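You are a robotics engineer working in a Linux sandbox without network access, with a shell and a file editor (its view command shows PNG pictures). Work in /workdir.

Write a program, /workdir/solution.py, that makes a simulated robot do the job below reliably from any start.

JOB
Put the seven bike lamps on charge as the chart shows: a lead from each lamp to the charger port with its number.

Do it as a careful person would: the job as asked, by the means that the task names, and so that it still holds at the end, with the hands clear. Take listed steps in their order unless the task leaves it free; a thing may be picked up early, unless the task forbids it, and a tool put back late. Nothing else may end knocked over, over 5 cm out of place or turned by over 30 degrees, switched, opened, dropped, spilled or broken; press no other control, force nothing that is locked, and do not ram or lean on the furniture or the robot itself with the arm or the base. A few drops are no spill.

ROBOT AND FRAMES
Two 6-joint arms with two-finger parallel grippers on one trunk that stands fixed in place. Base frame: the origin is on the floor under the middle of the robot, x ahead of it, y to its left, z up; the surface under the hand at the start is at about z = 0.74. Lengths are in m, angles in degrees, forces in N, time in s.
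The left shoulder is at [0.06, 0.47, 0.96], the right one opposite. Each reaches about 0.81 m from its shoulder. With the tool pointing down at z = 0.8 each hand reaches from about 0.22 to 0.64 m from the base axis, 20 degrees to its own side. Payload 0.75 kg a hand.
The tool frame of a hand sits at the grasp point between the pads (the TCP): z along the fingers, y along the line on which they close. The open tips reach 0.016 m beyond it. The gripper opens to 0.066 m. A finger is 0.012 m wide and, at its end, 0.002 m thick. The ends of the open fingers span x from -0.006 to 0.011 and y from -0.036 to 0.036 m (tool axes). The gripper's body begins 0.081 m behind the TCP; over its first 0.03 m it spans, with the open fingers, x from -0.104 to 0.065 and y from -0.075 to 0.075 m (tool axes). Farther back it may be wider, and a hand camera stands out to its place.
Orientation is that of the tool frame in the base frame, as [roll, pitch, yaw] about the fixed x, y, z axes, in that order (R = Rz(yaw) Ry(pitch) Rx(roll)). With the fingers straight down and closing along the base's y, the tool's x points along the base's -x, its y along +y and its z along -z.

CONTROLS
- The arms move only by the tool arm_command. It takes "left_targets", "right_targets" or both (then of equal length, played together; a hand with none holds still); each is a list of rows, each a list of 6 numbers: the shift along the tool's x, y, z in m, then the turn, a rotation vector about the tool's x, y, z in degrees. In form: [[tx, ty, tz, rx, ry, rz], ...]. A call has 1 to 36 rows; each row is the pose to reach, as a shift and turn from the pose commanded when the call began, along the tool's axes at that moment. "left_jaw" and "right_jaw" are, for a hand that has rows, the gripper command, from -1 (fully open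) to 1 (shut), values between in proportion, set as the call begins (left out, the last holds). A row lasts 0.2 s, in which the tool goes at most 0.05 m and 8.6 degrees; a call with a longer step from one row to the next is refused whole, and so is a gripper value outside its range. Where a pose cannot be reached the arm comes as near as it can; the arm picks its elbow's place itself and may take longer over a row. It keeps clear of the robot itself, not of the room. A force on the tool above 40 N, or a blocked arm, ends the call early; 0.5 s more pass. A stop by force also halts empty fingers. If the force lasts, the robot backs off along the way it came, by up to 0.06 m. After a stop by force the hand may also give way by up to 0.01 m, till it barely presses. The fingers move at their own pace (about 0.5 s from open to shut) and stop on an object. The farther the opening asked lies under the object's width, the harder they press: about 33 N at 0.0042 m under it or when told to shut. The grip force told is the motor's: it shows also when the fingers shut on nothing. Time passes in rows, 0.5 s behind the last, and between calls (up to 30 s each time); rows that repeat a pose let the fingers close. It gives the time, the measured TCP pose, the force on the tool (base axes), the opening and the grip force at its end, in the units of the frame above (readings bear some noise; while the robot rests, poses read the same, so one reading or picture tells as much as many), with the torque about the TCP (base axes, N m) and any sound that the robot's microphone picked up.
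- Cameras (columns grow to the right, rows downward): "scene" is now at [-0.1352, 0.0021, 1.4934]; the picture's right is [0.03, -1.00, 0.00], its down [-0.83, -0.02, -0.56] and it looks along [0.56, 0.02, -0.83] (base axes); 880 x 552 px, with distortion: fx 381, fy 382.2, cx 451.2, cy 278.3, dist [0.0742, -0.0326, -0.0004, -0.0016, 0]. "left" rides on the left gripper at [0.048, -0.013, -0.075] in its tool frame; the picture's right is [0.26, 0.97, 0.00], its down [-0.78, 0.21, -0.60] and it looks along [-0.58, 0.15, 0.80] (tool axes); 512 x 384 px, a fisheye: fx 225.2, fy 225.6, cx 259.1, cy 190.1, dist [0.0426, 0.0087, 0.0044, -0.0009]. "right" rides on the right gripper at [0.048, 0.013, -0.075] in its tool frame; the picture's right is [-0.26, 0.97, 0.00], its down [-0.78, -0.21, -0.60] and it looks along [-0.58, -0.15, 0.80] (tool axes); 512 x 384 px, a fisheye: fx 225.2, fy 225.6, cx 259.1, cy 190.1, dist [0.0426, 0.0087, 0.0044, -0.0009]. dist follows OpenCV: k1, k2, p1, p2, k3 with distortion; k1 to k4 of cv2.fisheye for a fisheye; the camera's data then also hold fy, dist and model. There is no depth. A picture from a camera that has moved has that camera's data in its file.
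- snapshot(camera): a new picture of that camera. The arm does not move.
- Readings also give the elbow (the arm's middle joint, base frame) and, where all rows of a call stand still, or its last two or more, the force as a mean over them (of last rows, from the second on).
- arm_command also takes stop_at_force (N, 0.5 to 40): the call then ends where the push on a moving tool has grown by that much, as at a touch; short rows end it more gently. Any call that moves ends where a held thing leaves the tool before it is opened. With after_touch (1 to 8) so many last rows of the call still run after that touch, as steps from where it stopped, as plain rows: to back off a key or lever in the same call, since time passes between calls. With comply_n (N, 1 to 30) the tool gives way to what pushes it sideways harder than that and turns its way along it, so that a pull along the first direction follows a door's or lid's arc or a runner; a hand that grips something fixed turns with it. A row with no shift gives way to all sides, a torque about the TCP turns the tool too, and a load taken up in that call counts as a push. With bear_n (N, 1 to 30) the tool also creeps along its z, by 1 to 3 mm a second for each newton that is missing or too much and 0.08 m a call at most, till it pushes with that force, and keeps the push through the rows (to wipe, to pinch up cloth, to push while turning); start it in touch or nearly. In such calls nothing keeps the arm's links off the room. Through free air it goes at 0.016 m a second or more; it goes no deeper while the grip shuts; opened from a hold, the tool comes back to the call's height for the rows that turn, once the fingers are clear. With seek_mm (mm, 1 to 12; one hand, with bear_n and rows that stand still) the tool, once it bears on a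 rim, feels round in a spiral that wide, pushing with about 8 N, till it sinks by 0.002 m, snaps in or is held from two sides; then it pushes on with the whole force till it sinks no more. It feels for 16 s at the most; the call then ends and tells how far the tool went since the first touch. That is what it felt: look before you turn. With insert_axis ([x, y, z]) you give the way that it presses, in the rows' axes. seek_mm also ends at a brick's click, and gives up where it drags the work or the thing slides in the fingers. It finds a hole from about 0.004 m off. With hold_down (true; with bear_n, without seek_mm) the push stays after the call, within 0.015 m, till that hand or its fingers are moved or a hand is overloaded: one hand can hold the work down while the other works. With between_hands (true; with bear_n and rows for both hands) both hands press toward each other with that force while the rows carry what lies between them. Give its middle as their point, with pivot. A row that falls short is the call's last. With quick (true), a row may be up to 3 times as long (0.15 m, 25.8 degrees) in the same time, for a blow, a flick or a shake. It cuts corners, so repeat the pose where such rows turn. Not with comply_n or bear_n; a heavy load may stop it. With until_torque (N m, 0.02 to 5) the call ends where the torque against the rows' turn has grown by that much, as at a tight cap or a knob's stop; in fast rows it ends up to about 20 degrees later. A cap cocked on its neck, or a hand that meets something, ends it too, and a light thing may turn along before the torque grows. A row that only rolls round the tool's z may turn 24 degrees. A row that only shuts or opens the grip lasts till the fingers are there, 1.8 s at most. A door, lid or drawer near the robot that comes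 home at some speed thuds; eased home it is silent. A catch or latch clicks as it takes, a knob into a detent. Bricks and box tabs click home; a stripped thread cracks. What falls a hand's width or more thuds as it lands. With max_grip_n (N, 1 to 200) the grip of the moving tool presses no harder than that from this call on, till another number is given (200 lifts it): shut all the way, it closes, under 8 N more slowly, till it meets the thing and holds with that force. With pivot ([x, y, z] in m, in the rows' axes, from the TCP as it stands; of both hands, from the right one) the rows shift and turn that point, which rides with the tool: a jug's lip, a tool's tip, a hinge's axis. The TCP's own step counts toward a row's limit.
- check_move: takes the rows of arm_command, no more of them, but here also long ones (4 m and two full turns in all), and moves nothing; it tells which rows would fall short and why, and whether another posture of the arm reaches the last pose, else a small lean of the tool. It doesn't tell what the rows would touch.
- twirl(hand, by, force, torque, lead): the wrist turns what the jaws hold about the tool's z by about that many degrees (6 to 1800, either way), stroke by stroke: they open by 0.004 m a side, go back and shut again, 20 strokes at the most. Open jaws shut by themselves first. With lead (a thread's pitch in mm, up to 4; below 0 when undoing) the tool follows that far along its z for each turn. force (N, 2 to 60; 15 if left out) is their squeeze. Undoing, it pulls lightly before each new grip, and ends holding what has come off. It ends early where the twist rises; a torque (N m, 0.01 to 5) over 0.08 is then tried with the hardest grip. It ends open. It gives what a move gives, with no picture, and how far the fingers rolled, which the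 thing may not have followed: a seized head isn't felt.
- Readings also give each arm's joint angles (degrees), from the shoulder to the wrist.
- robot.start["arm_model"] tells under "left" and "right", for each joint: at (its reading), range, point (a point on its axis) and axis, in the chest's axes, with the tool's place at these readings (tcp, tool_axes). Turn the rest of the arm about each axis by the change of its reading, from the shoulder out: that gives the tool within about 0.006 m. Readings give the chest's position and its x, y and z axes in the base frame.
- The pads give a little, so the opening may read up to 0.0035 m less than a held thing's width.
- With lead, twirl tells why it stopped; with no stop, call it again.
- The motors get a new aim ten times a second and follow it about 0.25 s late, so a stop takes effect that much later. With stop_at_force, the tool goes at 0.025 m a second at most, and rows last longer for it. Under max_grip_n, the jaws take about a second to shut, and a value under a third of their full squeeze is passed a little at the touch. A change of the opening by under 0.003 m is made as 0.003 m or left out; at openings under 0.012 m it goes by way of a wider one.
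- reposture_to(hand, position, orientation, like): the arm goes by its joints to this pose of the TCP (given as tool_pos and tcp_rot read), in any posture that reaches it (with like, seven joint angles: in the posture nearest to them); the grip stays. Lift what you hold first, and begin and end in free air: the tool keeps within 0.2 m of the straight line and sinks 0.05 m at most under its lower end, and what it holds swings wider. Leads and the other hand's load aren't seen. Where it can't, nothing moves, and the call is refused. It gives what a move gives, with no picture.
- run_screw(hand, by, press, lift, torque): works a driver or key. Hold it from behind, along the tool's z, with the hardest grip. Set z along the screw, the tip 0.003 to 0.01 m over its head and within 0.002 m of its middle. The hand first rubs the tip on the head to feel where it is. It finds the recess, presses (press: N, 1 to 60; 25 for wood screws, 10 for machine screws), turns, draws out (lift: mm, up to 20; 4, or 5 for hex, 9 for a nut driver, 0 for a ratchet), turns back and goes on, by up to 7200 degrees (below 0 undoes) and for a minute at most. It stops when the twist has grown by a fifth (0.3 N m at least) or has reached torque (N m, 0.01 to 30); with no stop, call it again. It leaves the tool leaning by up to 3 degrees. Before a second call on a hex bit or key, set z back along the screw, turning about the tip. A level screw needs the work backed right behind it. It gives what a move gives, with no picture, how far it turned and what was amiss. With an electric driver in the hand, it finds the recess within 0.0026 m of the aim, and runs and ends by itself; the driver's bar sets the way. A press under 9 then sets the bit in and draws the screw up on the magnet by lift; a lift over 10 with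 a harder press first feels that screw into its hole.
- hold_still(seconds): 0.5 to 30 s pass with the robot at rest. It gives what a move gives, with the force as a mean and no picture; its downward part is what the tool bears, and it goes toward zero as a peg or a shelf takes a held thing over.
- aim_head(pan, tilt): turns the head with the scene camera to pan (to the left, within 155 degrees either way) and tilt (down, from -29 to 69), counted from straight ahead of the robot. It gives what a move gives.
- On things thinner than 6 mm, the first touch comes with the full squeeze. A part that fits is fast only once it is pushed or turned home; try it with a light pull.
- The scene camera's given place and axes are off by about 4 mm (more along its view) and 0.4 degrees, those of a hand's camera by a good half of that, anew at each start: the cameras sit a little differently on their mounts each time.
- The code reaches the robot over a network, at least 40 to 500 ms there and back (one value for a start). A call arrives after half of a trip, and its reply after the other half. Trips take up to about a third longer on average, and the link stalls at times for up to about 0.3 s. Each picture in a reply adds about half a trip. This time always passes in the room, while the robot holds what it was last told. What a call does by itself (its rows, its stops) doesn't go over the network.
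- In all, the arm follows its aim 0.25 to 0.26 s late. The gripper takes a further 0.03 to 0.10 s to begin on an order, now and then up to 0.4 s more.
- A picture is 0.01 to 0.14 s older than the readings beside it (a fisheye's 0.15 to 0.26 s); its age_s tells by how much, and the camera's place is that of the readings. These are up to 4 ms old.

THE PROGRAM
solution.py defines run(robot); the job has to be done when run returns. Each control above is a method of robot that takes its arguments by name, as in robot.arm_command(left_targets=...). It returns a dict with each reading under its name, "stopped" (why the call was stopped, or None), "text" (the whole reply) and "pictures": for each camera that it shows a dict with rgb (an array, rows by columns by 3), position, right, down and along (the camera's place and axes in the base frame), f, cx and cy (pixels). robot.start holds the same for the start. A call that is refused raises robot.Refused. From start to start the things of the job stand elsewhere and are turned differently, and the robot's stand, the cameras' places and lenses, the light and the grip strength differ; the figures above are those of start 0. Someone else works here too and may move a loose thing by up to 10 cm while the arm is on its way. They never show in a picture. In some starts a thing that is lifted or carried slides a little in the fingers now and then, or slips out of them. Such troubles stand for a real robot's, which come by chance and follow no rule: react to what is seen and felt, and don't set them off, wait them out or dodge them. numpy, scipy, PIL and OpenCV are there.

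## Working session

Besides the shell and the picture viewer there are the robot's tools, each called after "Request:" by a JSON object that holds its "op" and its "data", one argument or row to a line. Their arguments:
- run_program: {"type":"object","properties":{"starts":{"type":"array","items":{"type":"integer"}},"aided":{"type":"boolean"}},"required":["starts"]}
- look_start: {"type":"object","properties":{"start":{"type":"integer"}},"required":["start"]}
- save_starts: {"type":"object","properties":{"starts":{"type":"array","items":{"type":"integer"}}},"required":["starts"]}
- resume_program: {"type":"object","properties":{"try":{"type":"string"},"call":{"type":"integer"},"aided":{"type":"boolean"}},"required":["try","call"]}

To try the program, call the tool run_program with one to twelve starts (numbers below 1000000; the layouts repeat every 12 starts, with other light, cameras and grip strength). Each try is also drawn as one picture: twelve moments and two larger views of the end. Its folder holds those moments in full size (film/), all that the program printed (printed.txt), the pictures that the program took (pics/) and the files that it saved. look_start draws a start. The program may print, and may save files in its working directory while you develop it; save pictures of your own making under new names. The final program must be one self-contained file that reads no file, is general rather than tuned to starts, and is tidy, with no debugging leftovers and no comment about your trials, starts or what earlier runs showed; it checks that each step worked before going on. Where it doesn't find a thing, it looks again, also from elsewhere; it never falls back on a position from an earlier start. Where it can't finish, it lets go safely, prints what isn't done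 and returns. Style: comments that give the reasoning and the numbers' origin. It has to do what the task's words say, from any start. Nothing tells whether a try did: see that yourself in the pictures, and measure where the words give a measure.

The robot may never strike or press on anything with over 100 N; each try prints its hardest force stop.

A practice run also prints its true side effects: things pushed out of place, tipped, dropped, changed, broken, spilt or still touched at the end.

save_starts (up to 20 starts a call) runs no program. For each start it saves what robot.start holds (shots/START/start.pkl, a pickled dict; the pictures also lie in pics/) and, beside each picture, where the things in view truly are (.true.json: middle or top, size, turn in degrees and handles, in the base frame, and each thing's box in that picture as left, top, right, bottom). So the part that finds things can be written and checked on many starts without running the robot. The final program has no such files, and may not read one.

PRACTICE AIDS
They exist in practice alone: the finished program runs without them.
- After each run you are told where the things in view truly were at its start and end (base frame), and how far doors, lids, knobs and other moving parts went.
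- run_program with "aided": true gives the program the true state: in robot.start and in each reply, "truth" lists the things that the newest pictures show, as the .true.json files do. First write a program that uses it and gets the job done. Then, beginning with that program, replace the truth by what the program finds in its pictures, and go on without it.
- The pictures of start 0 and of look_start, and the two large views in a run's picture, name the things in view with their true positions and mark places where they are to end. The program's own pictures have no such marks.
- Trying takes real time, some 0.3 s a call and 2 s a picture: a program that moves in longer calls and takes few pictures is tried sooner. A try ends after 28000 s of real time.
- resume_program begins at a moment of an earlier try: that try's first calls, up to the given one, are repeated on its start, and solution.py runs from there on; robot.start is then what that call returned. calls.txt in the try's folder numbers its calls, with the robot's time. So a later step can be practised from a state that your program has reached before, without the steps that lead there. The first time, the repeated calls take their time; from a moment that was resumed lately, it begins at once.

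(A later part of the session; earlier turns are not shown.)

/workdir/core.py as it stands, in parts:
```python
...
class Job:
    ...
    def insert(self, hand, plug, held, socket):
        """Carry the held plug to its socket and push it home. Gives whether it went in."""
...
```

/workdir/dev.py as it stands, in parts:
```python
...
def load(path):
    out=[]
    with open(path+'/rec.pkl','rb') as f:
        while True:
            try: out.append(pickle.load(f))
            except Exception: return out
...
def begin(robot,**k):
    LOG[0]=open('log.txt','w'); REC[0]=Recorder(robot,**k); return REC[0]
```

```bash
cd /workdir && cut -c1-230 runs/012_start29/log.txt | grep -v ' held ' | head -230
```

```text
   3 station [514.5   5.7 740. ] 0.2253346285187211 6.236740657448536
   5 calibrate right 17
   7 calibrate right 13
   9 calibrate right 8
  11 view right 0.431 -0.285 2 st(405,-311,21)0.96 rd(477,-203,-7)0.90 st(466,-6,8)0.81
  13 view right 0.430 -0.185 3 we(389,-272,21)0.91 st(406,-310,21)0.92 st(465,-6,9)0.90 we(464,36,9)0.86 be(480,-161,-7)0.85 be(397,42,8)0.85 rd(477,-203,-7)0.89 rd(407,1,9)0.89 rd(447,99,28)0.79
  15 view right 0.430 -0.055 13 we(463,37,8)0.95 st(465,-5,9)0.94 be(441,141,23)0.87 be(397,43,7)0.87 be(480,-161,-7)0.86 rd(477,-203,-8)0.89 rd(406,2,9)0.89 st(390,-274,18)0.87 rd(447,100,23)0.88 st(406,-310,22)0.85 st(445,188,12
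  18 calibrate left 19
  20 calibrate left 14
  22 calibrate left 9
  24 view left 0.428 0.335 2 we(436,228,12)0.92 be(441,142,21)0.87 be(468,390,-3)0.87 st(446,187,12)0.89 rd(466,347,-3)0.88 rd(445,100,22)0.80
  26 view left 0.429 0.215 4 we(436,228,12)0.91 be(468,390,-2)0.88 we(464,35,2)0.88 st(447,188,11)0.90 st(465,-6,9)0.86 rd(466,347,-1)0.87 be(397,44,9)0.82 rd(446,100,23)0.87 be(442,141,21)0.81 be(404,2,9)0.67 rd(370,41,8)0.63
  28 view left 0.429 0.075 12 we(435,228,13)0.94 st(445,187,11)0.94 we(465,36,4)0.90 be(442,142,22)0.86 st(466,-6,8)0.90 rd(446,100,23)0.86 rd(406,2,7)0.84 be(480,-160,-9)0.76 be(397,43,7)0.76 rd(466,347,-0)0.77 rd(466,-195,-1)0.6
  28 ports [2 1 4 3 6 7 5] leads [('black wide', array([ 480. , -161.2]), array([ 476.7, -203.2])), ('black wide', array([441. , 141.7]), array([446.7, 100.4])), ('black wide', array([396.5,  43.1]), array([406.1,   2.2])), ('blac
  28 == connect white wide socket 5 attempt 0 t 40.6
  30 view left 0.454 0.037 13 we(435,228,12)0.93 we(464,37,7)0.92 st(445,187,11)0.94 be(441,141,23)0.87 st(466,-6,8)0.90 be(480,-161,-9)0.83 rd(447,100,24)0.85 rd(478,-203,-9)0.78 be(407,-1,1)0.63
  30 lean 3.179355576320851 26
  33 hover right white wide Grip(toe=np.float64(0.008), opening=0.032, lean=26, backward=False) match 0.96 [-0.2 -0.5 -1.3] at [464.2  36.1   5.6] [2, 11, 12, 16]
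  33    clear [0.2 0.2 0.2 1.6 1.6 1.6 5.5 5.5 5.5] Grip(toe=np.float64(0.008), opening=0.032, lean=26, backward=False)
  36 take off [-2.2  0.1  1.7] dz -0.5 gap 16.9
  38 standoff 0 [26.7  1.3 -1.5] [0, 1, 5, 13, 19]
  40    creep 0.011 [10.9 -0.6 -0.4]
  41    creep 0.007 [ 7.  -0.6  1. ]
  42    creep 0.0035 [ 3.1 -0.4 -0. ]
  43 near [ 3.4 -0.5  0.5] [1, 2, 12, 13, 15]
  44    creep -0.002 [-0.5 -1.3  0.4]
  45 touch [-0.4 -1.5  0.3] [1, 2, 3, 12, 13, 15]
  46 push 12 NO [-4.   0.7  0.6] [0.0055, -0.0034, 0.0021] [-10.9, 6.8, -7.9] 16.7s
  47 STOP right stopped in row 4 (right hand): the arm was blocked; the commanded pose is now the measured one
  47 push 20 NO [-4.2 -0.2  0.8] None [2.6, 1.5, 4.8] 1.3s
  48 STOP right stopped in row 13 (right hand): the force on the tool passed its limit at 40 N (the readings are from after the stop); the commanded pose is now the measured one
  48 push 30 NO [-3.6 -0.1  1.3] None [2.0, 3.5, 6.0] 3.1s
  51 standoff 1 [27.6 -0.5 -3.1] [0, 5, 13, 14, 19]
  53    creep 0.011 [11.2 -0.9  0.2]
  54    creep 0.007 [ 6.8 -0.4  0.6]
  55    creep 0.0035 [ 4.6  0.  -0.3]
  56 near [ 4.4  0.1 -0.2] [1, 2, 3, 12, 13, 15]
  57    creep -0.002 [-0.2 -0.9  0.7]
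  58 touch [-0.  -0.9  0.7] [1, 2, 3, 12, 13, 15]
  59 push 12 NO [-3.3  0.4  0.8] [0.0041, -0.0027, 0.0014] [-2.0, -1.7, 2.7] 11.5s
  60 push 20 NO [-3.7  0.8  1.4] None [-33.3, -17.6, 1.3] 3.6s
  61 STOP right stopped in row 3 (right hand): the force on the tool passed its limit at 40 N (the readings are from after the stop); the commanded pose is now the measured one
  61 push 30 NO [-3.7 -0.1  1.4] None [1.3, 3.2, 5.2] 1.0s
  64 standoff 2 [25.  -0.5 -1.8] [0, 1, 13, 19]
  66    creep 0.011 [10.3 -0.7 -0.5]
  67    creep 0.007 [7.6 0.  0. ]
  68    creep 0.0035 [ 3.  -1.  -0.5]
  69 near [ 3.1 -1.1 -0.9] [1, 2, 3, 12, 13, 15]
  70    creep -0.002 [-0.2 -0.7  0.8]
  71 touch [-0.1 -0.8  1.1] [1, 2, 3, 12, 13, 15]
  72 push 12 NO [-4.4  0.   1.1] [0.0048, -0.0023, 0.001] [2.9, 4.5, 3.5] 7.8s
  73 push 20 NO [-4.7  0.6  1.7] None [-31.9, -15.0, 2.2] 3.6s
  74 STOP right stopped in row 2 (right hand): the force on the tool passed its limit at 40 N (the readings are from after the stop); the commanded pose is now the measured one
  74 push 30 NO [-4.3 -0.2  1.6] None [0.6, 2.2, 5.4] 1.0s
  77 standoff 3 [26.4  0.4 -1.5] [0, 1, 5, 13, 19]
  79    creep 0.011 [11.3  0.5  0.7]
  80    creep 0.007 [7.1 0.4 1.4]
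  81    creep 0.0035 [ 3.5 -0.3  0.4]
  82 near [ 4.  -0.3  0.2] [1, 2, 3, 12, 13, 15]
  83    creep -0.002 [ 0.7 -2.1  0.5]
  84 touch [ 0.6 -2.3 -0.1] [1, 2, 3, 12, 13, 15]
  85 push 12 NO [-2.2  0.5  0.8] [0.0038, -0.0039, 0.0004] [0.4, 0.3, 0.5] 8.1s
  88 standoff 4 [25.5 -0.1 -2.1] [0, 1, 13, 19]
  90    creep 0.011 [ 8.8  0.2 -0.4]
  91    creep 0.007 [ 6.6 -0.1 -0.8]
  92    creep 0.0035 [ 4.2 -0.5 -0.2]
  93 near [ 4.1 -0.6 -0.3] [1, 2, 12, 13, 15]
  94    creep -0.002 [ 0.  -0.8  0.9]
  95 touch [ 0.1 -1.   1. ] [1, 2, 3, 12, 13]
  96 push 12 NO [-3.2  0.3  1.1] [0.0043, -0.0025, 0.0012] [2.6, 3.4, 5.0] 7.2s
  97 push 20 NO [-4.3  0.5  1.6] None [-33.8, -16.9, 1.8] 3.6s
  98 STOP right stopped in row 2 (right hand): the force on the tool passed its limit at 40 N (the readings are from after the stop); the commanded pose is now the measured one
  98 push 30 NO [-3.9  0.   1.6] None [2.4, 2.7, 5.8] 1.0s
 101 standoff 5 [24.4  1.  -1.1] [0, 1, 13, 19]
 103    creep 0.011 [10.5  0.6 -0.9]
 104    creep 0.007 [ 6.2 -0.8  0.6]
 105    creep 0.0035 [ 4.  -0.3  0.4]
 106 near [ 4.  -0.6  0.4] [1, 2, 12, 13, 15]
 107    creep -0.002 [ 0.  -1.1  0.3]
 108 touch [-0.3 -1.   0.1] [1, 2, 3, 12, 13]
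 109 push 12 NO [-3.7  0.2  0.5] [0.0041, -0.0023, 0.0011] [1.0, 3.1, 4.3] 6.9s
 110 push 20 NO [-4.   0.9  1.2] None [-33.0, -17.0, 1.7] 3.6s
 111 STOP right stopped in row 2 (right hand): the force on the tool passed its limit at 40 N (the readings are from after the stop); the commanded pose is now the measured one
 111 push 30 NO [-3.9 -0.1  1.2] None [-0.2, 0.2, 5.0] 1.0s
 113 spot 0.8246379589965158 [428.  -56.    0.2]
 117 == connect white wide socket 5 attempt 1 t 215.8
 119 view right 0.428 -0.056 11 we(444,-62,-28)0.91 st(466,-7,12)0.94 be(442,140,39)0.88 be(480,-161,-7)0.87 st(390,-274,18)0.89 rd(477,-203,-8)0.89 rd(409,1,20)0.89 rd(460,110,40)0.89 be(398,40,18)0.81 st(445,187,12)0.83 we(435,2
 119    moved black wide [441.  141.2  22.7] [441.6 140.1  39.4]
 119    moved black wide [396.5  43.1   7.2] [398.2  40.1  18. ]
 119    moved round [446.6 100.4  23.7] [460.4 110.   40. ]
 119    moved round [406.1   2.2   9. ] [409.    0.9  19.7]
 119    moved white wide [428.  -56.    0.2] [444.3 -62.1 -27.5]
 119    moved small flat [ 405.  -310.9   20.5] [ 390.  -273.5   18.1]
 119 lean 0.33231385106893124 20
 121 hover right white wide Grip(toe=np.float64(0.008), opening=0.032, lean=20, backward=False) match 0.98 [-1.8  0.8  2. ] at [442.4 -61.3 -25.5] [2, 6, 13, 20]
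 121    clear [14.9 14.9 13.1 21.7 21.7 19.9 24.2 24.2 22.4] Grip(toe=np.float64(0.008), opening=0.023000000000000003, lean=20, backward=False)
 124 take off [0.6 2.3 0.1] dz -0.3 gap 16.9
 126 standoff 0 [25.5  2.   2.8] [0, 5, 13, 19]
 128    creep 0.011 [12.  -1.1 -0.8]
 129    creep 0.007 [ 7.3 -1.6 -0.1]
 130    creep 0.0035 [ 3.6 -0.2  1.1]
 131 near [ 3.7 -0.4  1.8] [1, 12, 13, 15]
 134 standoff 1 [27.1 -0.5 -1.6] [0, 5, 13, 19]
 136    creep 0.011 [11.  -0.9  1.1]
 137    creep 0.007 [ 7.7 -1.5  0.5]
 138    creep 0.0035 [ 4.1 -0.1  0.2]
 139 near [ 4.1 -0.1  0.2] [1, 12, 13, 15]
 140    creep -0.002 [-0.6 -0.2  0.7]
 141 touch [-0.8 -0.3  0.6] [1, 2, 12, 13]
 142 push 12 NO [-5.1  0.2  0.8] [0.0032, -0.0019, 0.0012] [2.4, 1.9, 4.9] 16.7s
 143 STOP right stopped in row 15 (right hand): the force on the tool passed its limit at 40 N (the readings are from after the stop); the commanded pose is now the measured one
 143 push 20 NO [-5.2 -0.5  1.8] None [2.5, 3.3, 5.7] 3.8s
 144 STOP right stopped in row 11 (right hand): the force on the tool passed its limit at 40 N (the readings are from after the stop); the commanded pose is now the measured one
 144 push 30 NO [-4.8  0.2  3.1] None [3.0, 4.6, 5.7] 2.8s
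 147 standoff 2 [26.2 -0.8 -2.1] [0, 5, 13, 19]
 149    creep 0.011 [10.9 -0.8 -1. ]
 150    creep 0.007 [ 6.9 -0.2  0.3]
 151    creep 0.0035 [3.9 0.2 0.3]
 152 near [ 4.1 -0.1 -0.1] [1, 12, 13, 15]
 153    creep -0.002 [ 0.3 -1.2  1.1]
 154 touch [ 0.3 -1.1  0.9] [1, 3, 12, 13]
 155 push 12 NO [-3.5  0.   1.3] [0.0042, -0.0032, 0.0012] [2.5, 3.7, 4.8] 7.4s
 156 STOP right stopped in row 15 (right hand): the force on the tool passed its limit at 40 N (the readings are from after the stop); the commanded pose is now the measured one
 156 push 20 NO [-4.3 -0.3  1.8] None [-0.6, 0.8, 5.0] 3.9s
 157 STOP right stopped in row 11 (right hand): the force on the tool passed its limit at 40 N (the readings are from after the stop); the commanded pose is now the measured one
 157 push 30 NO [-3.2  0.5  2.3] None [2.8, 4.3, 5.5] 2.6s
 160 standoff 3 [27.6 -0.7 -0.5] [0, 5, 13, 19]
 162    creep 0.011 [10.8 -0.2  0.4]
 163    creep 0.007 [ 7.1 -0.6 -1.2]
 164    creep 0.0035 [ 3.3 -0.9  0.8]
 165 near [ 3.  -1.2  0.5] [1, 12, 13, 15]
 166    creep -0.002 [-0.2 -1.   0.1]
 167 touch [-0.3 -0.9  0.1] [1, 12, 13]
 168 push 12 NO [-5.6  0.1  0.9] [0.0064, -0.0024, 0.0013] [2.7, 2.5, 0.2] 14.7s
 169 STOP right stopped in row 14 (right hand): the force on the tool passed its limit at 40 N (the readings are from after the stop); the commanded pose is now the measured one
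 169 push 20 NO [-5.4  0.3  1.9] None [3.3, 4.1, 5.0] 3.4s
 170 STOP right stopped in row 9 (right hand): the force on the tool passed its limit at 40 N (the readings are from after the stop); the commanded pose is now the measured one
 170 push 30 NO [-8.7  4.8 -7. ] None [-0.6, -0.6, 10.2] 2.3s
 173 home 5 match 0.61 [-2.4 -2.7 -0.1]
 173 == connect small flat socket 11 attempt 0 t 332.1
 175 view right 0.454 -0.007 16 be(442,140,41)0.89 st(469,-8,29)0.92 be(481,-161,-8)0.85 rd(409,1,20)0.88 rd(460,111,40)0.88 we(436,228,12)0.82 be(398,41,19)0.80 st(446,188,12)0.83 rd(478,-203,-9)0.80
 175    moved small flat [466.   -7.3  11.7] [468.5  -7.7  28.9]
 175 lean 0.18539011278167744 18
 177 hover right small flat Grip(toe=np.float64(0.00756362337679456), opening=0.027000000000000003, lean=18, backward=False) match 0.97 [ 0.1 -0.  -1.5] at [468.6  -7.8  27.4] [3, 16, 17]
 177    clear [0.  0.  0.  2.7 2.7 2.7 7.8 7.8 7.8] Grip(toe=np.float64(0.00756362337679456), opening=0.027000000000000003, lean=18, backward=False)
 180 take off [-5.  -2.7  2.3] dz -0.6 gap 11.8
 182 standoff 0 [18.6 -2.4  2.2] [3, 4, 6, 11, 18, 19]
 184    creep 0.011 [12.3 -1.2  2.7]
 185    creep 0.007 [7.2 0.9 0.7]
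 186    creep 0.0035 [ 2.9 -1.1  0.1]
 187 near [ 2.  -2.1  0.6] [4, 6, 13, 18, 19, 20]
 190 standoff 1 [27.1 -0.2 -2.3] [3, 4, 6, 11, 18]
 192    creep 0.011 [10.9 -1.  -0.7]
 193    creep 0.007 [ 6.9 -0.7  0.1]
 194    creep 0.0035 [ 3.7 -0.3  0.3]
 195 near [ 4.  -0.6  0.3] [4, 6, 13, 18, 19]
 196    creep -0.002 [ 0.6 -0.8  0.5]
 197 touch [ 0.4 -0.9  0.3] [4, 6, 13, 19, 20]
 198 push 12 NO [ 1.1 12.6 -3.8] [0.0002, -0.0138, 0.005] [-2.4, -0.4, 0.2] 9.8s
 201 standoff 2 [23.1 -2.2 -1.1] [3, 4, 6, 11, 18, 19]
 203    creep 0.011 [10.4 -0.6 -0.3]
 204    creep 0.007 [6.5 0.1 0.2]
 205    creep 0.0035 [ 3.7 -0.8  0.5]
 206 near [ 3.5 -0.9  0.6] [4, 6, 13, 18, 19, 20]
 207    creep -0.002 [ 0.5 -1.9  0.2]
 208 touch [ 0.6 -2.  -0.2] [4, 6, 13, 18, 19, 20]
 209 push 12 NO [ 0.8  9.9 -7.7] [0.0008, -0.0117, 0.0089] [-2.9, -0.7, 0.1] 10.8s
 212 standoff 3 [23.9 -1.2 -1.5] [3, 4, 6, 11, 18, 19]
 214    creep 0.011 [11.2  0.1 -1. ]
 215    creep 0.007 [ 7.2 -1.2 -0.4]
 216    creep 0.0035 [ 3.  -1.1  0.7]
 217 near [ 3.  -1.4  0.7] [4, 6, 13, 18, 19, 20]
 218    creep -0.002 [ 0.6 -1.6  0.9]
 219 touch [ 0.6 -1.9  0.6] [4, 6, 13, 18, 19, 20]
 220 push 12 NO [0.3 0.9 1.5] [0.0014, -0.0034, 0.0004] [-2.5, -2.3, 2.5] 12.6s
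 223 standoff 4 [25.2 -1.3 -1.8] [3, 4, 6, 11, 18, 19]
 225    creep 0.011 [11.2 -1.4 -0.3]
 226    creep 0.007 [ 6.2  0.2 -0.3]
 227    creep 0.0035 [ 4.2 -0.8  0.5]
 228 near [ 4.3 -1.2  0.4] [4, 6, 13, 18, 19]
 229    creep -0.002 [ 1.4 -0.9  1.3]
 230 touch [ 1.2 -1.1  1.2] [4, 6, 13, 19, 20]
 231 push 12 NO [ 1.1 17.8 -1.5] [0.0008, -0.0184, 0.0037] [-1.8, -0.9, -0.9] 11.4s
 234 standoff 5 [24.9 -0.1 -1.5] [3, 4, 6, 11, 18, 19]
 236    creep 0.011 [11.1 -0.7  1.8]
 237    creep 0.007 [ 7.1 -0.5 -0.3]
 238    creep 0.0035 [ 3.3  0.3 -0.7]
 239 near [ 3.6 -0.  -0.8] [4, 6, 13, 18, 19, 20]
 240    creep -0.002 [ 1.2 -0.4  1. ]
 241 touch [ 1.  -0.7  0.8] [4, 6, 13, 19, 20]
 242 push 12 NO [ 1.  13.7 -0.3] [0.0003, -0.0141, 0.002] [-9.6, 5.8, -3.5] 12.3s
 244 spot 0.6044550794883045 [ 428.  -104.     0.2]
 248 == connect small flat socket 11 attempt 1 t 475.3
 250 view right 0.428 -0.104 7 st(436,-114,9)0.94 be(481,-161,-7)0.87 be(432,102,68)0.86 rd(477,-203,-7)0.90 st(389,-274,19)0.89 st(405,-310,21)0.89 rd(461,95,74)0.86
 250    moved black wide [398.3  40.6  18.7] [431.8 102.3  68.4]
 250    moved round [409.1   1.1  19.7] [460.6  95.4  73.9]
 250    moved small flat [ 428.  -104.     0.2] [ 436.2 -114.1    9.1]
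 250 lean 0.0 16
 252 hover right small flat Grip(toe=np.float64(0.00668980551792397), opening=0.027000000000000003, lean=16, backward=False) match 0.88 [2.4 0.8 1.5] at [ 438.6 -113.4   10.5] [6, 20]
 252    clear [19.7 19.7 19.7 13.4 13.4 13.4  6.   6.   6. ] Grip(toe=np.float64(0.0006898055179239701), opening=0.027000000000000003, lean=16, backward=False)
 255 take off [ 0.7 -0.6  0.8] dz -1.0 gap 14.2
 257 == connect small flat socket 11 attempt 2 t 487.9
 259 view right 0.439 -0.113 6 st(437,-115,9)0.93 st(406,-310,22)0.92 be(481,-161,-6)0.87 we(389,-272,22)0.87 be(432,101,69)0.86 rd(477,-203,-7)0.89 rd(460,94,76)0.86
 259    moved small flat [ 389.2 -273.7   19.1] [ 406.1 -309.7   21.7]
 259 lean 0.0 16
 261 hover right small flat Grip(toe=np.float64(0.00668980551792397), opening=0.027000000000000003, lean=16, backward=False) match 0.93 [1.4 0.5 1.5] at [ 438.5 -114.2   10.4] [6, 20]
 261    clear [0.7 0.7 0.7 2.9 2.9 2.9 5.5 5.5 5.5] Grip(toe=np.float64(0.00668980551792397), opening=0.027000000000000003, lean=16, backward=False)
 264 take off [-0.4 -1.8  1.6] dz -1.4 gap 14.2
 266 == connect small flat socket 11 attempt 3 t 499.8
 268 view right 0.439 -0.114 4 st(437,-116,8)0.94 we(389,-272,21)0.88 st(405,-310,21)0.91 be(480,-161,-6)0.87 rd(477,-203,-8)0.91 be(432,101,69)0.86 rd(461,94,74)0.85 rd(402,-82,-123)0.61
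 268 lean 0.0 16
 270 hover right small flat Grip(toe=np.float64(0.00668980551792397), opening=0.027000000000000003, lean=16, backward=False) match 0.93 [1.7 0.4 1.4] at [ 439.  -115.2    9.7] [6, 20]
 270    clear [0.  0.  0.  0.3 0.3 0.3 4.9 4.9 4.9] Grip(toe=np.float64(0.00668980551792397), opening=0.027000000000000003, lean=16, backward=False)
 273 take off [0.1 1.4 1. ] dz -0.9 gap 14.2
 275 == connect small flat socket 11 attempt 4 t 512.3
 277 view right 0.439 -0.115 6 st(438,-115,10)0.94 we(389,-272,22)0.88 st(406,-310,21)0.91 be(480,-161,-6)0.87 be(432,102,69)0.85 rd(478,-203,-8)0.88 rd(461,95,74)0.86
 277 lean 0.0 16
 279 hover right small flat Grip(toe=np.float64(0.00668980551792397), opening=0.027000000000000003, lean=16, backward=False) match 0.92 [1.4 0.6 0.5] at [ 438.9 -114.    10.3] [6, 20]
 279    clear [ 0.6  0.6  0.6  4.5  4.5  4.5 13.1 13.1 13.1] Grip(toe=np.float64(0.00668980551792397), opening=0.027000000000000003, lean=16, backward=False)
 282 take off [ 0.2 -2.6  1.3] dz -1.3 gap 14.0
 284 == connect small flat socket 11 attempt 5 t 524.7
 286 view right 0.439 -0.114 6 st(438,-116,10)0.95 we(389,-272,21)0.88 be(432,101,69)0.87 be(480,-161,-7)0.86 st(405,-310,21)0.90 rd(477,-203,-8)0.89 rd(461,94,74)0.87 rd(426,76,60)0.61
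 286 lean 0.0 16
 288 hover right small flat Grip(toe=np.float64(0.00668980551792397), opening=0.027000000000000003, lean=16, backward=False) match 0.90 [ 1.1  0.1 -0.4] at [ 438.6 -116.     9.6] [6, 20]
 288    clear [0.1 0.1 0.1 0.1 0.1 0.1 0.  0.  0. ] Grip(toe=np.float64(0.00668980551792397), opening=0.027000000000000003, lean=16, backward=False)
 291 take off [ 1.2 -1.3  1. ] dz -1.3 gap 14.1
 293 == connect small flat socket 11 attempt 6 t 537.0
 295 view right 0.439 -0.116 6 st(437,-117,8)0.95 be(481,-161,-7)0.86 st(405,-311,21)0.90 we(389,-272,21)0.86 be(432,102,69)0.85 rd(477,-203,-8)0.88 rd(461,95,73)0.85 we(400,-54,39)0.62 rd(402,-83,-122)0.63
 295 lean 0.0 16
 297 hover right small flat Grip(toe=np.float64(0.00668980551792397), opening=0.027000000000000003, lean=16, backward=False) match 0.90 [2.3 0.7 1.1] at [ 439.3 -116.8    9.6] [6, 20]
```

View /workdir/runs/012_start24/film.png

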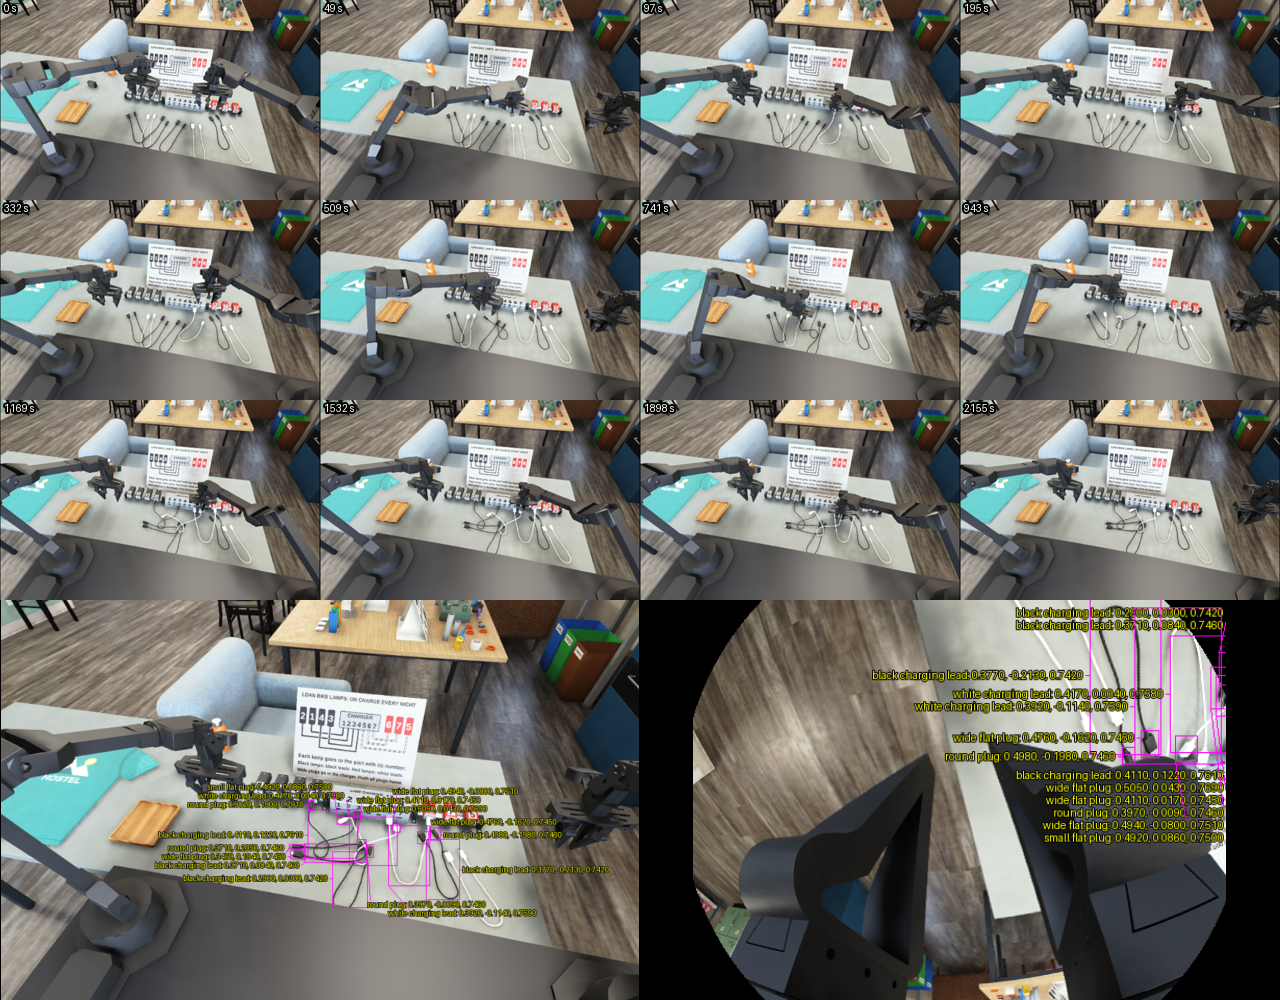

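```bash
cd /workdir
cut -c1-150 runs/012_start24/log.txt | grep -E '==|touch|push|home|take|spot' | head -150
```

```text
  28 == connect white wide socket 5 attempt 0 t 44.5
  36 take off [-0.3  0.8  0.7] dz -0.6 gap 16.7
  45 touch [-0.  -1.1 -0.2] [1, 2, 3, 12, 13]
  46 push 12 NO [-3.8  0.  -0.1] [0.0044, -0.0026, 0.001] [3.4, 3.8, 4.8] 6.8s
  47 push 20 NO [-4.3  0.8  0.1] None [-33.8, -17.8, 0.5] 3.8s
  48 push 30 NO [-4.3 -0.7  0.5] None [2.9, 3.1, 5.5] 1.2s
  58 touch [-0.1 -0.7  0.4] [1, 2, 3, 12, 13]
  59 push 12 NO [-4.1  1.2 -0. ] [0.0049, -0.0033, 0.0017] [-6.1, 12.8, 0.4] 10.8s
  60 push 20 NO [-3.7 -0.3  0.4] None [3.5, 5.0, 4.8] 1.5s
  61 push 30 NO [-2.  -0.3  0.7] None [5.6, 4.9, 6.2] 3.3s
  71 touch [-0.2 -0.4  0.2] [1, 2, 3, 12, 13]
  72 push 12 snap [-6.5  0.1 -0.2] [0.0056, -0.0012, 0.0012] [-1.3, -1.9, -5.7] 9.4s
  75 home 5 match 0.85 [-1.  -2.3 -0. ]
  75 == connect small flat socket 11 attempt 0 t 140.1
  82 take off [-0.4  1.8  0.8] dz -0.7 gap 11.9
  91 touch [ 1.2 -2.1  1. ] [4, 6, 18, 19]
  92 push 12 NO [-1.1  0.5 -0.9] [0.0027, -0.0037, 0.0028] [0.5, 2.0, 5.4] 7.0s
 102 touch [ 1.3 -1.6  0.4] [4, 6, 18, 19]
 103 push 12 NO [-1.7  0.8 -1.4] [0.0047, -0.0044, 0.0043] [-0.9, -0.5, -0.1] 11.6s
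 113 touch [ 1.9 -1.2 -0. ] [4, 6, 18, 19]
 114 push 12 NO [-1.8  0.3 -1.3] [0.0049, -0.0037, 0.0034] [1.1, 2.0, 1.9] 14.9s
 124 touch [ 1.7 -0.4  0.6] [4, 6, 19]
 125 push 12 NO [-2.5  0.3 -2.3] [0.0052, -0.0034, 0.0048] [-1.2, 0.6, 4.6] 17.4s
 135 touch [ 1.6 -1.9  2. ] [4, 6, 18, 19]
 136 push 12 NO [ 1.5  5.4 -0.5] [0.0008, -0.0078, 0.0038] [1.0, 1.8, 0.7] 7.6s
 146 touch [ 1.6 -2.3  1.4] [4, 6, 18, 19]
 147 push 12 NO [ 0.4  0.9 -1.7] [0.0029, -0.0053, 0.0051] [1.6, 2.2, 1.6] 12.4s
 149 spot 0.4913842882021747 [ 412.  -136.     0.2]
 153 == connect small flat socket 11 attempt 1 t 308.1
 162 take off [1.6 1.2 0.4] dz -0.9 gap 2.4
 162 spot 0.4491111165786916 [412.  -88.    0.2]
 166 == connect small flat socket 11 attempt 2 t 330.1
 173 take off [-1.1  0.3  1.1] dz -0.7 gap 11.9
 182 touch [ 1.3 -1.2 -0.6] [4, 6, 18, 19]
 183 push 12 NO [-2.3  0.7 -1.8] [0.0049, -0.0032, 0.0036] [1.8, 1.3, 5.0] 13.7s
 193 touch [ 1.8 -1.7  1.2] [4, 6, 18, 19]
 194 push 12 NO [ 1.5  6.7 -1.1] [0.0008, -0.0092, 0.0037] [1.1, 1.3, 0.2] 7.5s
 204 touch [ 1.2 -1.3  0.7] [4, 6, 18, 19]
 205 push 12 snap [-4.3 -0.2 -2.3] [0.0062, -0.004, 0.0044] [0.9, 0.8, 4.0] 10.9s
 208 home 11 match 0.62 [-1.3 -1.8  0. ]
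 208 == connect black wide socket 2 attempt 0 t 415.2
 216 take off [-2.  -2.1  0.2] dz 0.5 gap 16.9
 225 touch [-0.7  1.1  0.2] [4, 6, 8, 9, 10, 16, 19, 20]
 226 push 12 NO [-5.1  0.1  1. ] [0.0021, 0.0013, 0.0005] [-6.2, -12.1, 2.0] 13.2s
 227 push 20 NO [-4.5  0.3  0.8] None [-0.5, -0.6, 5.8] 1.5s
 228 push 30 NO [-4.6  0.8  1.4] None [-30.4, 8.5, -0.1] 3.8s
 246 touch [-0.9  0.4  0.5] [4, 6, 8, 9, 16, 19, 20]
 247 push 12 snap [-9.3  0.2  1.6] [0.003, 0.0003, 0.0005] [-10.7, -6.4, -4.3] 13.4s
 250 home 2 match 0.53 [0.  2.2 0.1]
 250 == connect round socket 10 attempt 0 t 503.9
 263 take off [-0.9 -1.4 -0.1] dz 0.3 gap 10.1
 272 touch [-1.4 -0.2 -0.2] [0, 1, 3, 7, 8, 14, 15, 16]
 273 push 12 NO [-5.4 -0.3 -0.2] [0.0019, 0.0007, 0.0008] [-4.0, 3.4, 3.6] 11.3s
 274 push 20 NO [-6.   0.6  0.6] None [-30.7, 5.5, -5.4] 3.7s
 275 push 30 NO [-5.7  0.3  0.4] None [-2.9, 2.1, 6.6] 1.6s
 285 touch [-1.4 -0.4 -0.1] [0, 1, 3, 7, 8, 14, 15, 16]
 286 push 12 NO [-4.9 -0.5 -2. ] [0.0015, 0.0011, 0.0026] [-4.2, 2.3, 4.0] 15.2s
 287 push 20 NO [-5.5  0.4 -1. ] None [-32.5, 4.7, -1.9] 3.8s
 288 push 30 NO [-5.   0.3 -1.3] None [-4.5, 2.7, 5.0] 1.6s
 306 touch [-1.4 -0.4 -0. ] [0, 1, 3, 7, 8, 14, 15, 16]
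 307 push 12 NO [-5.8 -0.5  0.3] [0.0027, 0.0005, 0.0008] [-3.8, 3.0, 4.9] 15.4s
 308 push 20 NO [-6.3  0.3  1.4] None [-30.4, 5.2, -3.6] 3.8s
 309 push 30 NO [-5.9  0.1  1. ] None [-4.6, 2.8, 5.9] 1.8s
 319 touch [-1.5 -0.7  0.4] [0, 1, 3, 7, 8, 14, 15, 16]
 320 push 12 NO [-5.6 -0.7 -0.8] [0.0029, 0.0007, 0.0022] [-4.5, 3.4, 4.5] 15.6s
 321 push 20 NO [-6.3  0.3  0.4] None [-30.0, 4.2, -4.6] 3.7s
 322 push 30 NO [-5.9  0.1  0.5] None [-4.6, 3.5, 7.0] 1.9s
 332 touch [-1.9 -0.5 -0.7] [0, 1, 3, 7, 8, 14, 15, 16]
 333 push 12 NO [-5.6 -0.8 -2. ] [0.0027, 0.0007, 0.0025] [-1.2, 1.1, -1.2] 15.6s
 334 push 20 NO [-6.   0.1 -1.1] None [-28.8, 2.8, -6.4] 3.7s
 335 push 30 NO [-5.9 -0.2 -1. ] None [-4.3, 2.6, 6.3] 1.9s
 337 spot 0.8559659494950257 [364.  152.    0.2]
 341 == connect round socket 10 attempt 1 t 714.3
 350 take off [-1.1 -1.7  0.6] dz -0.2 gap 11.4
 350 spot 0.3875685605492617 [396.  136.    0.2]
 354 == connect round socket 10 attempt 2 t 735.6
 361 take off [-1.8 -0.8  1.1] dz -0.6 gap 10.6
 378 touch [-1.8 -0.3  0.4] [0, 1, 3, 7, 8, 14, 15, 16]
 379 push 12 NO [-3.9 -0.4 -1.8] [0.0005, 0.0005, 0.0037] [-21.3, 0.2, -1.6] 19.2s
 380 push 20 NO [-5.   0.3 -1. ] None [-33.4, 3.2, -0.5] 3.7s
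 381 push 30 NO [-4.3  0.2 -0.9] None [-3.7, 2.6, 2.3] 1.6s
 399 touch [-1.   0.5  0. ] [0, 1, 3, 7, 8, 14, 15, 16]
 400 push 12 NO [-6.2 -0.4 -1.9] [0.0016, 0.0009, 0.0026] [-4.4, 2.3, 3.2] 15.5s
 401 push 20 NO [-6.6  0.4 -0.4] None [-29.9, 4.4, -6.6] 3.7s
 402 push 30 NO [-6.1  0.4 -1. ] None [-4.1, 3.2, 5.6] 1.8s
 420 touch [-2.1 -0.   0.6] [0, 1, 3, 7, 8, 14, 15, 16]
 421 push 12 NO [-5.7 -0.7 -0.8] [0.0012, 0.001, 0.0025] [-4.5, 2.6, 4.0] 13.5s
 422 push 20 NO [-6.   0.   0.5] None [-29.0, 3.9, -5.7] 3.8s
 423 push 30 NO [-5.5 -0.1  0.1] None [-4.7, 3.3, 6.7] 1.9s
 425 spot 0.994420791316538 [364.  184.    0.2]
 429 == connect round socket 10 attempt 3 t 899.2
 436 take off [ 0.2 -1.1 -0.1] dz 0.0 gap 10.6
 445 touch [-1.7 -0.2 -0.3] [0, 1, 3, 7, 8, 14, 15, 16]
 446 push 12 NO [-8.3 -0.2  0.8] [0.0044, 0.001, 0.0003] [-11.5, -7.9, -3.6] 19.4s
 447 push 20 NO [-7.9 -0.   0.6] None [-4.7, 3.0, 1.5] 2.4s
 448 push 30 NO [-11.4   1.5   2.1] None [-39.5, 5.1, -6.8] 3.8s
 451 home 10 match 0.72 [-3.   1.7  0.1]
 451 == connect white wide socket 6 attempt 0 t 953.2
 458 take off [ 6.  2. -6.] dz 3.9 gap 16.9
 458 spot 2.38634052846903 [316.  -24.    0.2]
 462 == connect white wide socket 6 attempt 1 t 976.1
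 470 take off [2.8 2.8 1. ] dz -1.8 gap 16.7
 479 touch [-1.1 -0.7 -0.2] [4, 13, 16, 20]
 480 push 12 NO [-3.6  0.2 -0. ] [0.0034, -0.0028, 0.0016] [2.1, 2.2, 4.8] 8.8s
 481 push 20 NO [-3.5  0.9  0.3] None [-32.7, -14.4, 0.3] 3.7s
 482 push 30 NO [-3.3  0.1  0.7] None [2.8, 3.0, 4.1] 1.3s
 492 touch [-1.2 -1.1  0. ] [4, 13]
 493 push 12 NO [-3.   0.4 -0. ] [0.0035, -0.0048, 0.0024] [3.4, 1.9, 4.3] 10.4s
 503 touch [-1.4 -1.5 -0.2] [4, 13, 16]
 504 push 12 NO [-5.5  0.6  1.5] [0.0058, -0.0044, 0.0007] [-0.4, -1.1, -0.3] 20.3s
 505 push 20 NO [-5.6  1.1  2.1] None [-32.8, -14.2, -0.7] 3.7s
 506 push 30 NO [-5.4 -0.1  2.7] None [3.6, 2.8, 4.2] 1.3s
 516 touch [-0.6 -1.9  0.4] [13]
 517 push 12 NO [-3.6  0.7  3.1] [0.0041, -0.0049, -0.0002] [2.2, 2.8, 1.9] 10.7s
 518 push 20 NO [-3.5  1.4  3.1] None [-32.4, -13.7, -0.8] 3.8s
 519 push 30 NO [-4.5 -0.1  3.5] None [3.0, 2.8, 4.5] 1.3s
 529 touch [ 0.1 -0.3  1.4] [13, 20]
 530 push 12 NO [-4.1  0.2  1.4] [0.0045, -0.0032, 0.0021] [3.6, 3.1, 4.6] 12.4s
 531 push 20 NO [-4.   1.6  1.8] None [-35.8, -15.1, -2.5] 3.8s
 532 push 30 NO [-3.6  0.5  2.3] None [3.0, 2.5, 5.1] 1.0s
 542 touch [-0.2 -1.3 -0.3] [13, 16]
 543 push 12 NO [-4.4 -0.3  0.5] [0.0045, -0.0024, 0.0017] [3.0, 3.5, 5.1] 12.9s
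 544 push 20 NO [-4.1 -0.2  1.1] None [4.3, 3.7, 5.0] 3.9s
 545 push 30 NO [-1.6  1.5  4.5] None [3.8, 3.5, 4.7] 2.9s
 547 spot 0.5463188085694426 [ 412.  -120.     0.2]
 551 == connect white wide socket 6 attempt 2 t 1182.3
 558 take off [-0.4  1.2  0.7] dz -0.5 gap 16.9
 567 touch [-2.3 -0.8 -0.3] [4, 13, 16, 20]
 568 push 12 NO [-4.7  0.  -0.2] [0.0027, -0.0021, 0.0018] [2.0, 2.4, 4.5] 8.6s
 569 push 20 NO [-4.6  1.2  0.2] None [-32.0, -14.3, -1.8] 3.7s
 570 push 30 NO [-4.4  0.   0.7] None [-0.8, 0.4, 4.6] 1.4s
 580 touch [-0.8  0.1 -1. ] [3, 13, 16, 20]
 581 push 12 NO [-4.6  0.3 -1.3] [0.0029, -0.0026, 0.0019] [1.7, 1.8, 6.1] 12.6s
 582 push 20 NO [-4.7  1.1 -0.9] None [-30.9, -13.1, 0.8] 3.8s
 583 push 30 NO [-4.6 -0.  -0.4] None [1.5, 2.7, 5.8] 1.3s
 593 touch [-0.8 -0.2 -0. ] [4, 13, 16, 20]
 594 push 12 NO [-3.4  0.3  0. ] [0.0035, -0.0035, 0.002] [2.3, 2.5, 4.7] 11.4s
 595 push 20 NO [-3.4  1.2  0. ] None [-29.8, -11.7, -0.9] 3.8s
 596 push 30 NO [-3.5 -0.1  0.6] None [2.3, 2.1, 4.0] 1.3s
 606 touch [-0.8 -0.4  0.1] [4, 13, 16]
 607 push 12 NO [-4.5  0.4 -0.2] [0.0034, -0.0029, 0.0021] [1.5, 2.4, 4.8] 12.9s
 608 push 20 NO [-4.6  0.7 -0.1] None [-33.0, -13.3, -0.5] 3.7s
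 609 push 30 NO [-4.3 -0.3  0.8] None [1.9, 2.7, 4.2] 1.4s
 619 touch [-0.3 -0.9  0.1] [4, 13, 16]
 620 push 12 NO [-2.4  0.4  0.3] [0.0037, -0.0042, 0.0023] [0.6, 2.5, 3.0] 7.9s
 630 touch [-0.7 -0.3 -0. ] [4, 13, 16]
 631 push 12 NO [-4.   0.4  0.8] [0.0051, -0.0032, 0.002] [1.4, 2.1, 2.7] 10.7s
 632 push 20 NO [-4.3  1.1  0.7] None [-32.0, -13.9, -2.2] 3.7s
 633 push 30 NO [-4.1 -0.3  1.7] None [3.1, 2.8, 3.0] 1.4s
 635 spot 1.7390437004472081 [300.  -72.    0.2]
```

```bash
cd /workdir && cat > /tmp/tm.py <<'E'
import sys; sys.path.insert(0,'/workdir')
import dev, collections
for d in sys.argv[1:]:
    r=dev.load(d); T=collections.defaultdict(lambda:[0,0,0]); t=0
    for name,k,rep,dt in r[1:]:
        key=name+('/seek' if 'seek_mm' in k else '/bear' if 'bear_n' in k else '')
        T[key][0]+=1; T[key][1]+=dt
        if isinstance(rep,dict) and 'time' in rep:
            T[key][2]+=rep['time']-t; t=rep['time']
    print(d,{k:(v[0],round(v[1]),round(v[2])) for k,v in T.items()})
E
python /tmp/tm.py runs/012_start24 runs/012_start29; head -c 1500 runs/012_start29/calls.txt; ls -la runs/012_start29
```

```text
runs/012_start24 {'arm_command': (615, 9421, 1260), 'snapshot': (245, 965, 0), 'arm_command/seek': (55, 5702, 721), 'arm_command/bear': (64, 1362, 173)}
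runs/012_start29 {'arm_command': (216, 3700, 392), 'snapshot': (85, 285, 0), 'arm_command/seek': (14, 1881, 154), 'arm_command/bear': (16, 607, 42)}
1 1.9 s arm_command
2 4.3 s arm_command
3 4.4 s snapshot
4 8.1 s arm_command
5 8.1 s snapshot
6 9.9 s arm_command
7 10.0 s snapshot
8 12.6 s arm_command
9 12.9 s snapshot
10 14.4 s arm_command
11 14.5 s snapshot
12 17.3 s arm_command
13 17.4 s snapshot
14 20.5 s arm_command
15 20.6 s snapshot
16 24.8 s arm_command
17 27.4 s arm_command
18 27.6 s snapshot
19 29.4 s arm_command
20 29.5 s snapshot
21 31.9 s arm_command
22 31.9 s snapshot
23 33.7 s arm_command
24 33.8 s snapshot
25 37.2 s arm_command
26 37.3 s snapshot
27 40.6 s arm_command
28 40.7 s snapshot
29 44.4 s arm_command
30 44.5 s snapshot
31 48.9 s arm_command
32 52.7 s arm_command
33 52.9 s snapshot
34 54.3 s arm_command
35 55.9 s arm_command
36 57.3 s arm_command
37 60.9 s arm_command
38 60.9 s snapshot
39 62.7 s arm_command
40 64.7 s arm_command
41 66.1 s arm_command
42 67.3 s arm_command
43 67.4 s snapshot
44 69.2 s arm_command
45 69.3 s snapshot
46 85.9 s arm_command
47 87.2 s arm_command
48 90.3 s arm_command
49 92.0 s arm_command
50 93.5 s arm_command
51 93.5 s snapshot
52 95.3 s arm_command
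53 97.1 s arm_command
54 98.5 s arm_command
55 99.7 s arm_command
56 99.8 s snapshot
57 101.9 s arm_command
58 102.0 s snapshot
59 113.4 s arm_command
60 117.0 s arm_command
61 118.0 s arm_command
62 119.8 s arm_command
63 121.2 s arm_command
64 121.3 s snapshot
65 122.9 s arm_command
66 124.7 s arm_command
67 125.9 s arm_command
68 127.3 s arm_command
69 127.4 s snapshot
70 129.1 s arm_command
71 129.2 s snapshot
72 136.9 stotal 55648
drwxr-xr-x  4 agent agent     4096 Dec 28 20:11 .
drwxr-xr-x 32 agent agent     4096 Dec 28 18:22 ..
-rw-r--r--  1 agent agent     7519 Jan  1  1970 calls.txt
drwxr-xr-x  2 agent agent     4096 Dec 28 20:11 film
-rw-r--r--  1 agent agent  1676020 Jan  1  1970 film.png
-rw-r--r--  1 agent agent    23654 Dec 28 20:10 log.txt
drwxr-xr-x  2 agent agent    12288 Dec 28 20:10 pics
-rw-r--r--  1 agent agent       53 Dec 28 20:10 printed.txt
-rw-r--r--  1 agent agent 55169053 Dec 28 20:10 rec.pkl
-rw-r--r--  1 agent agent    62517 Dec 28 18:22 solution.py
```

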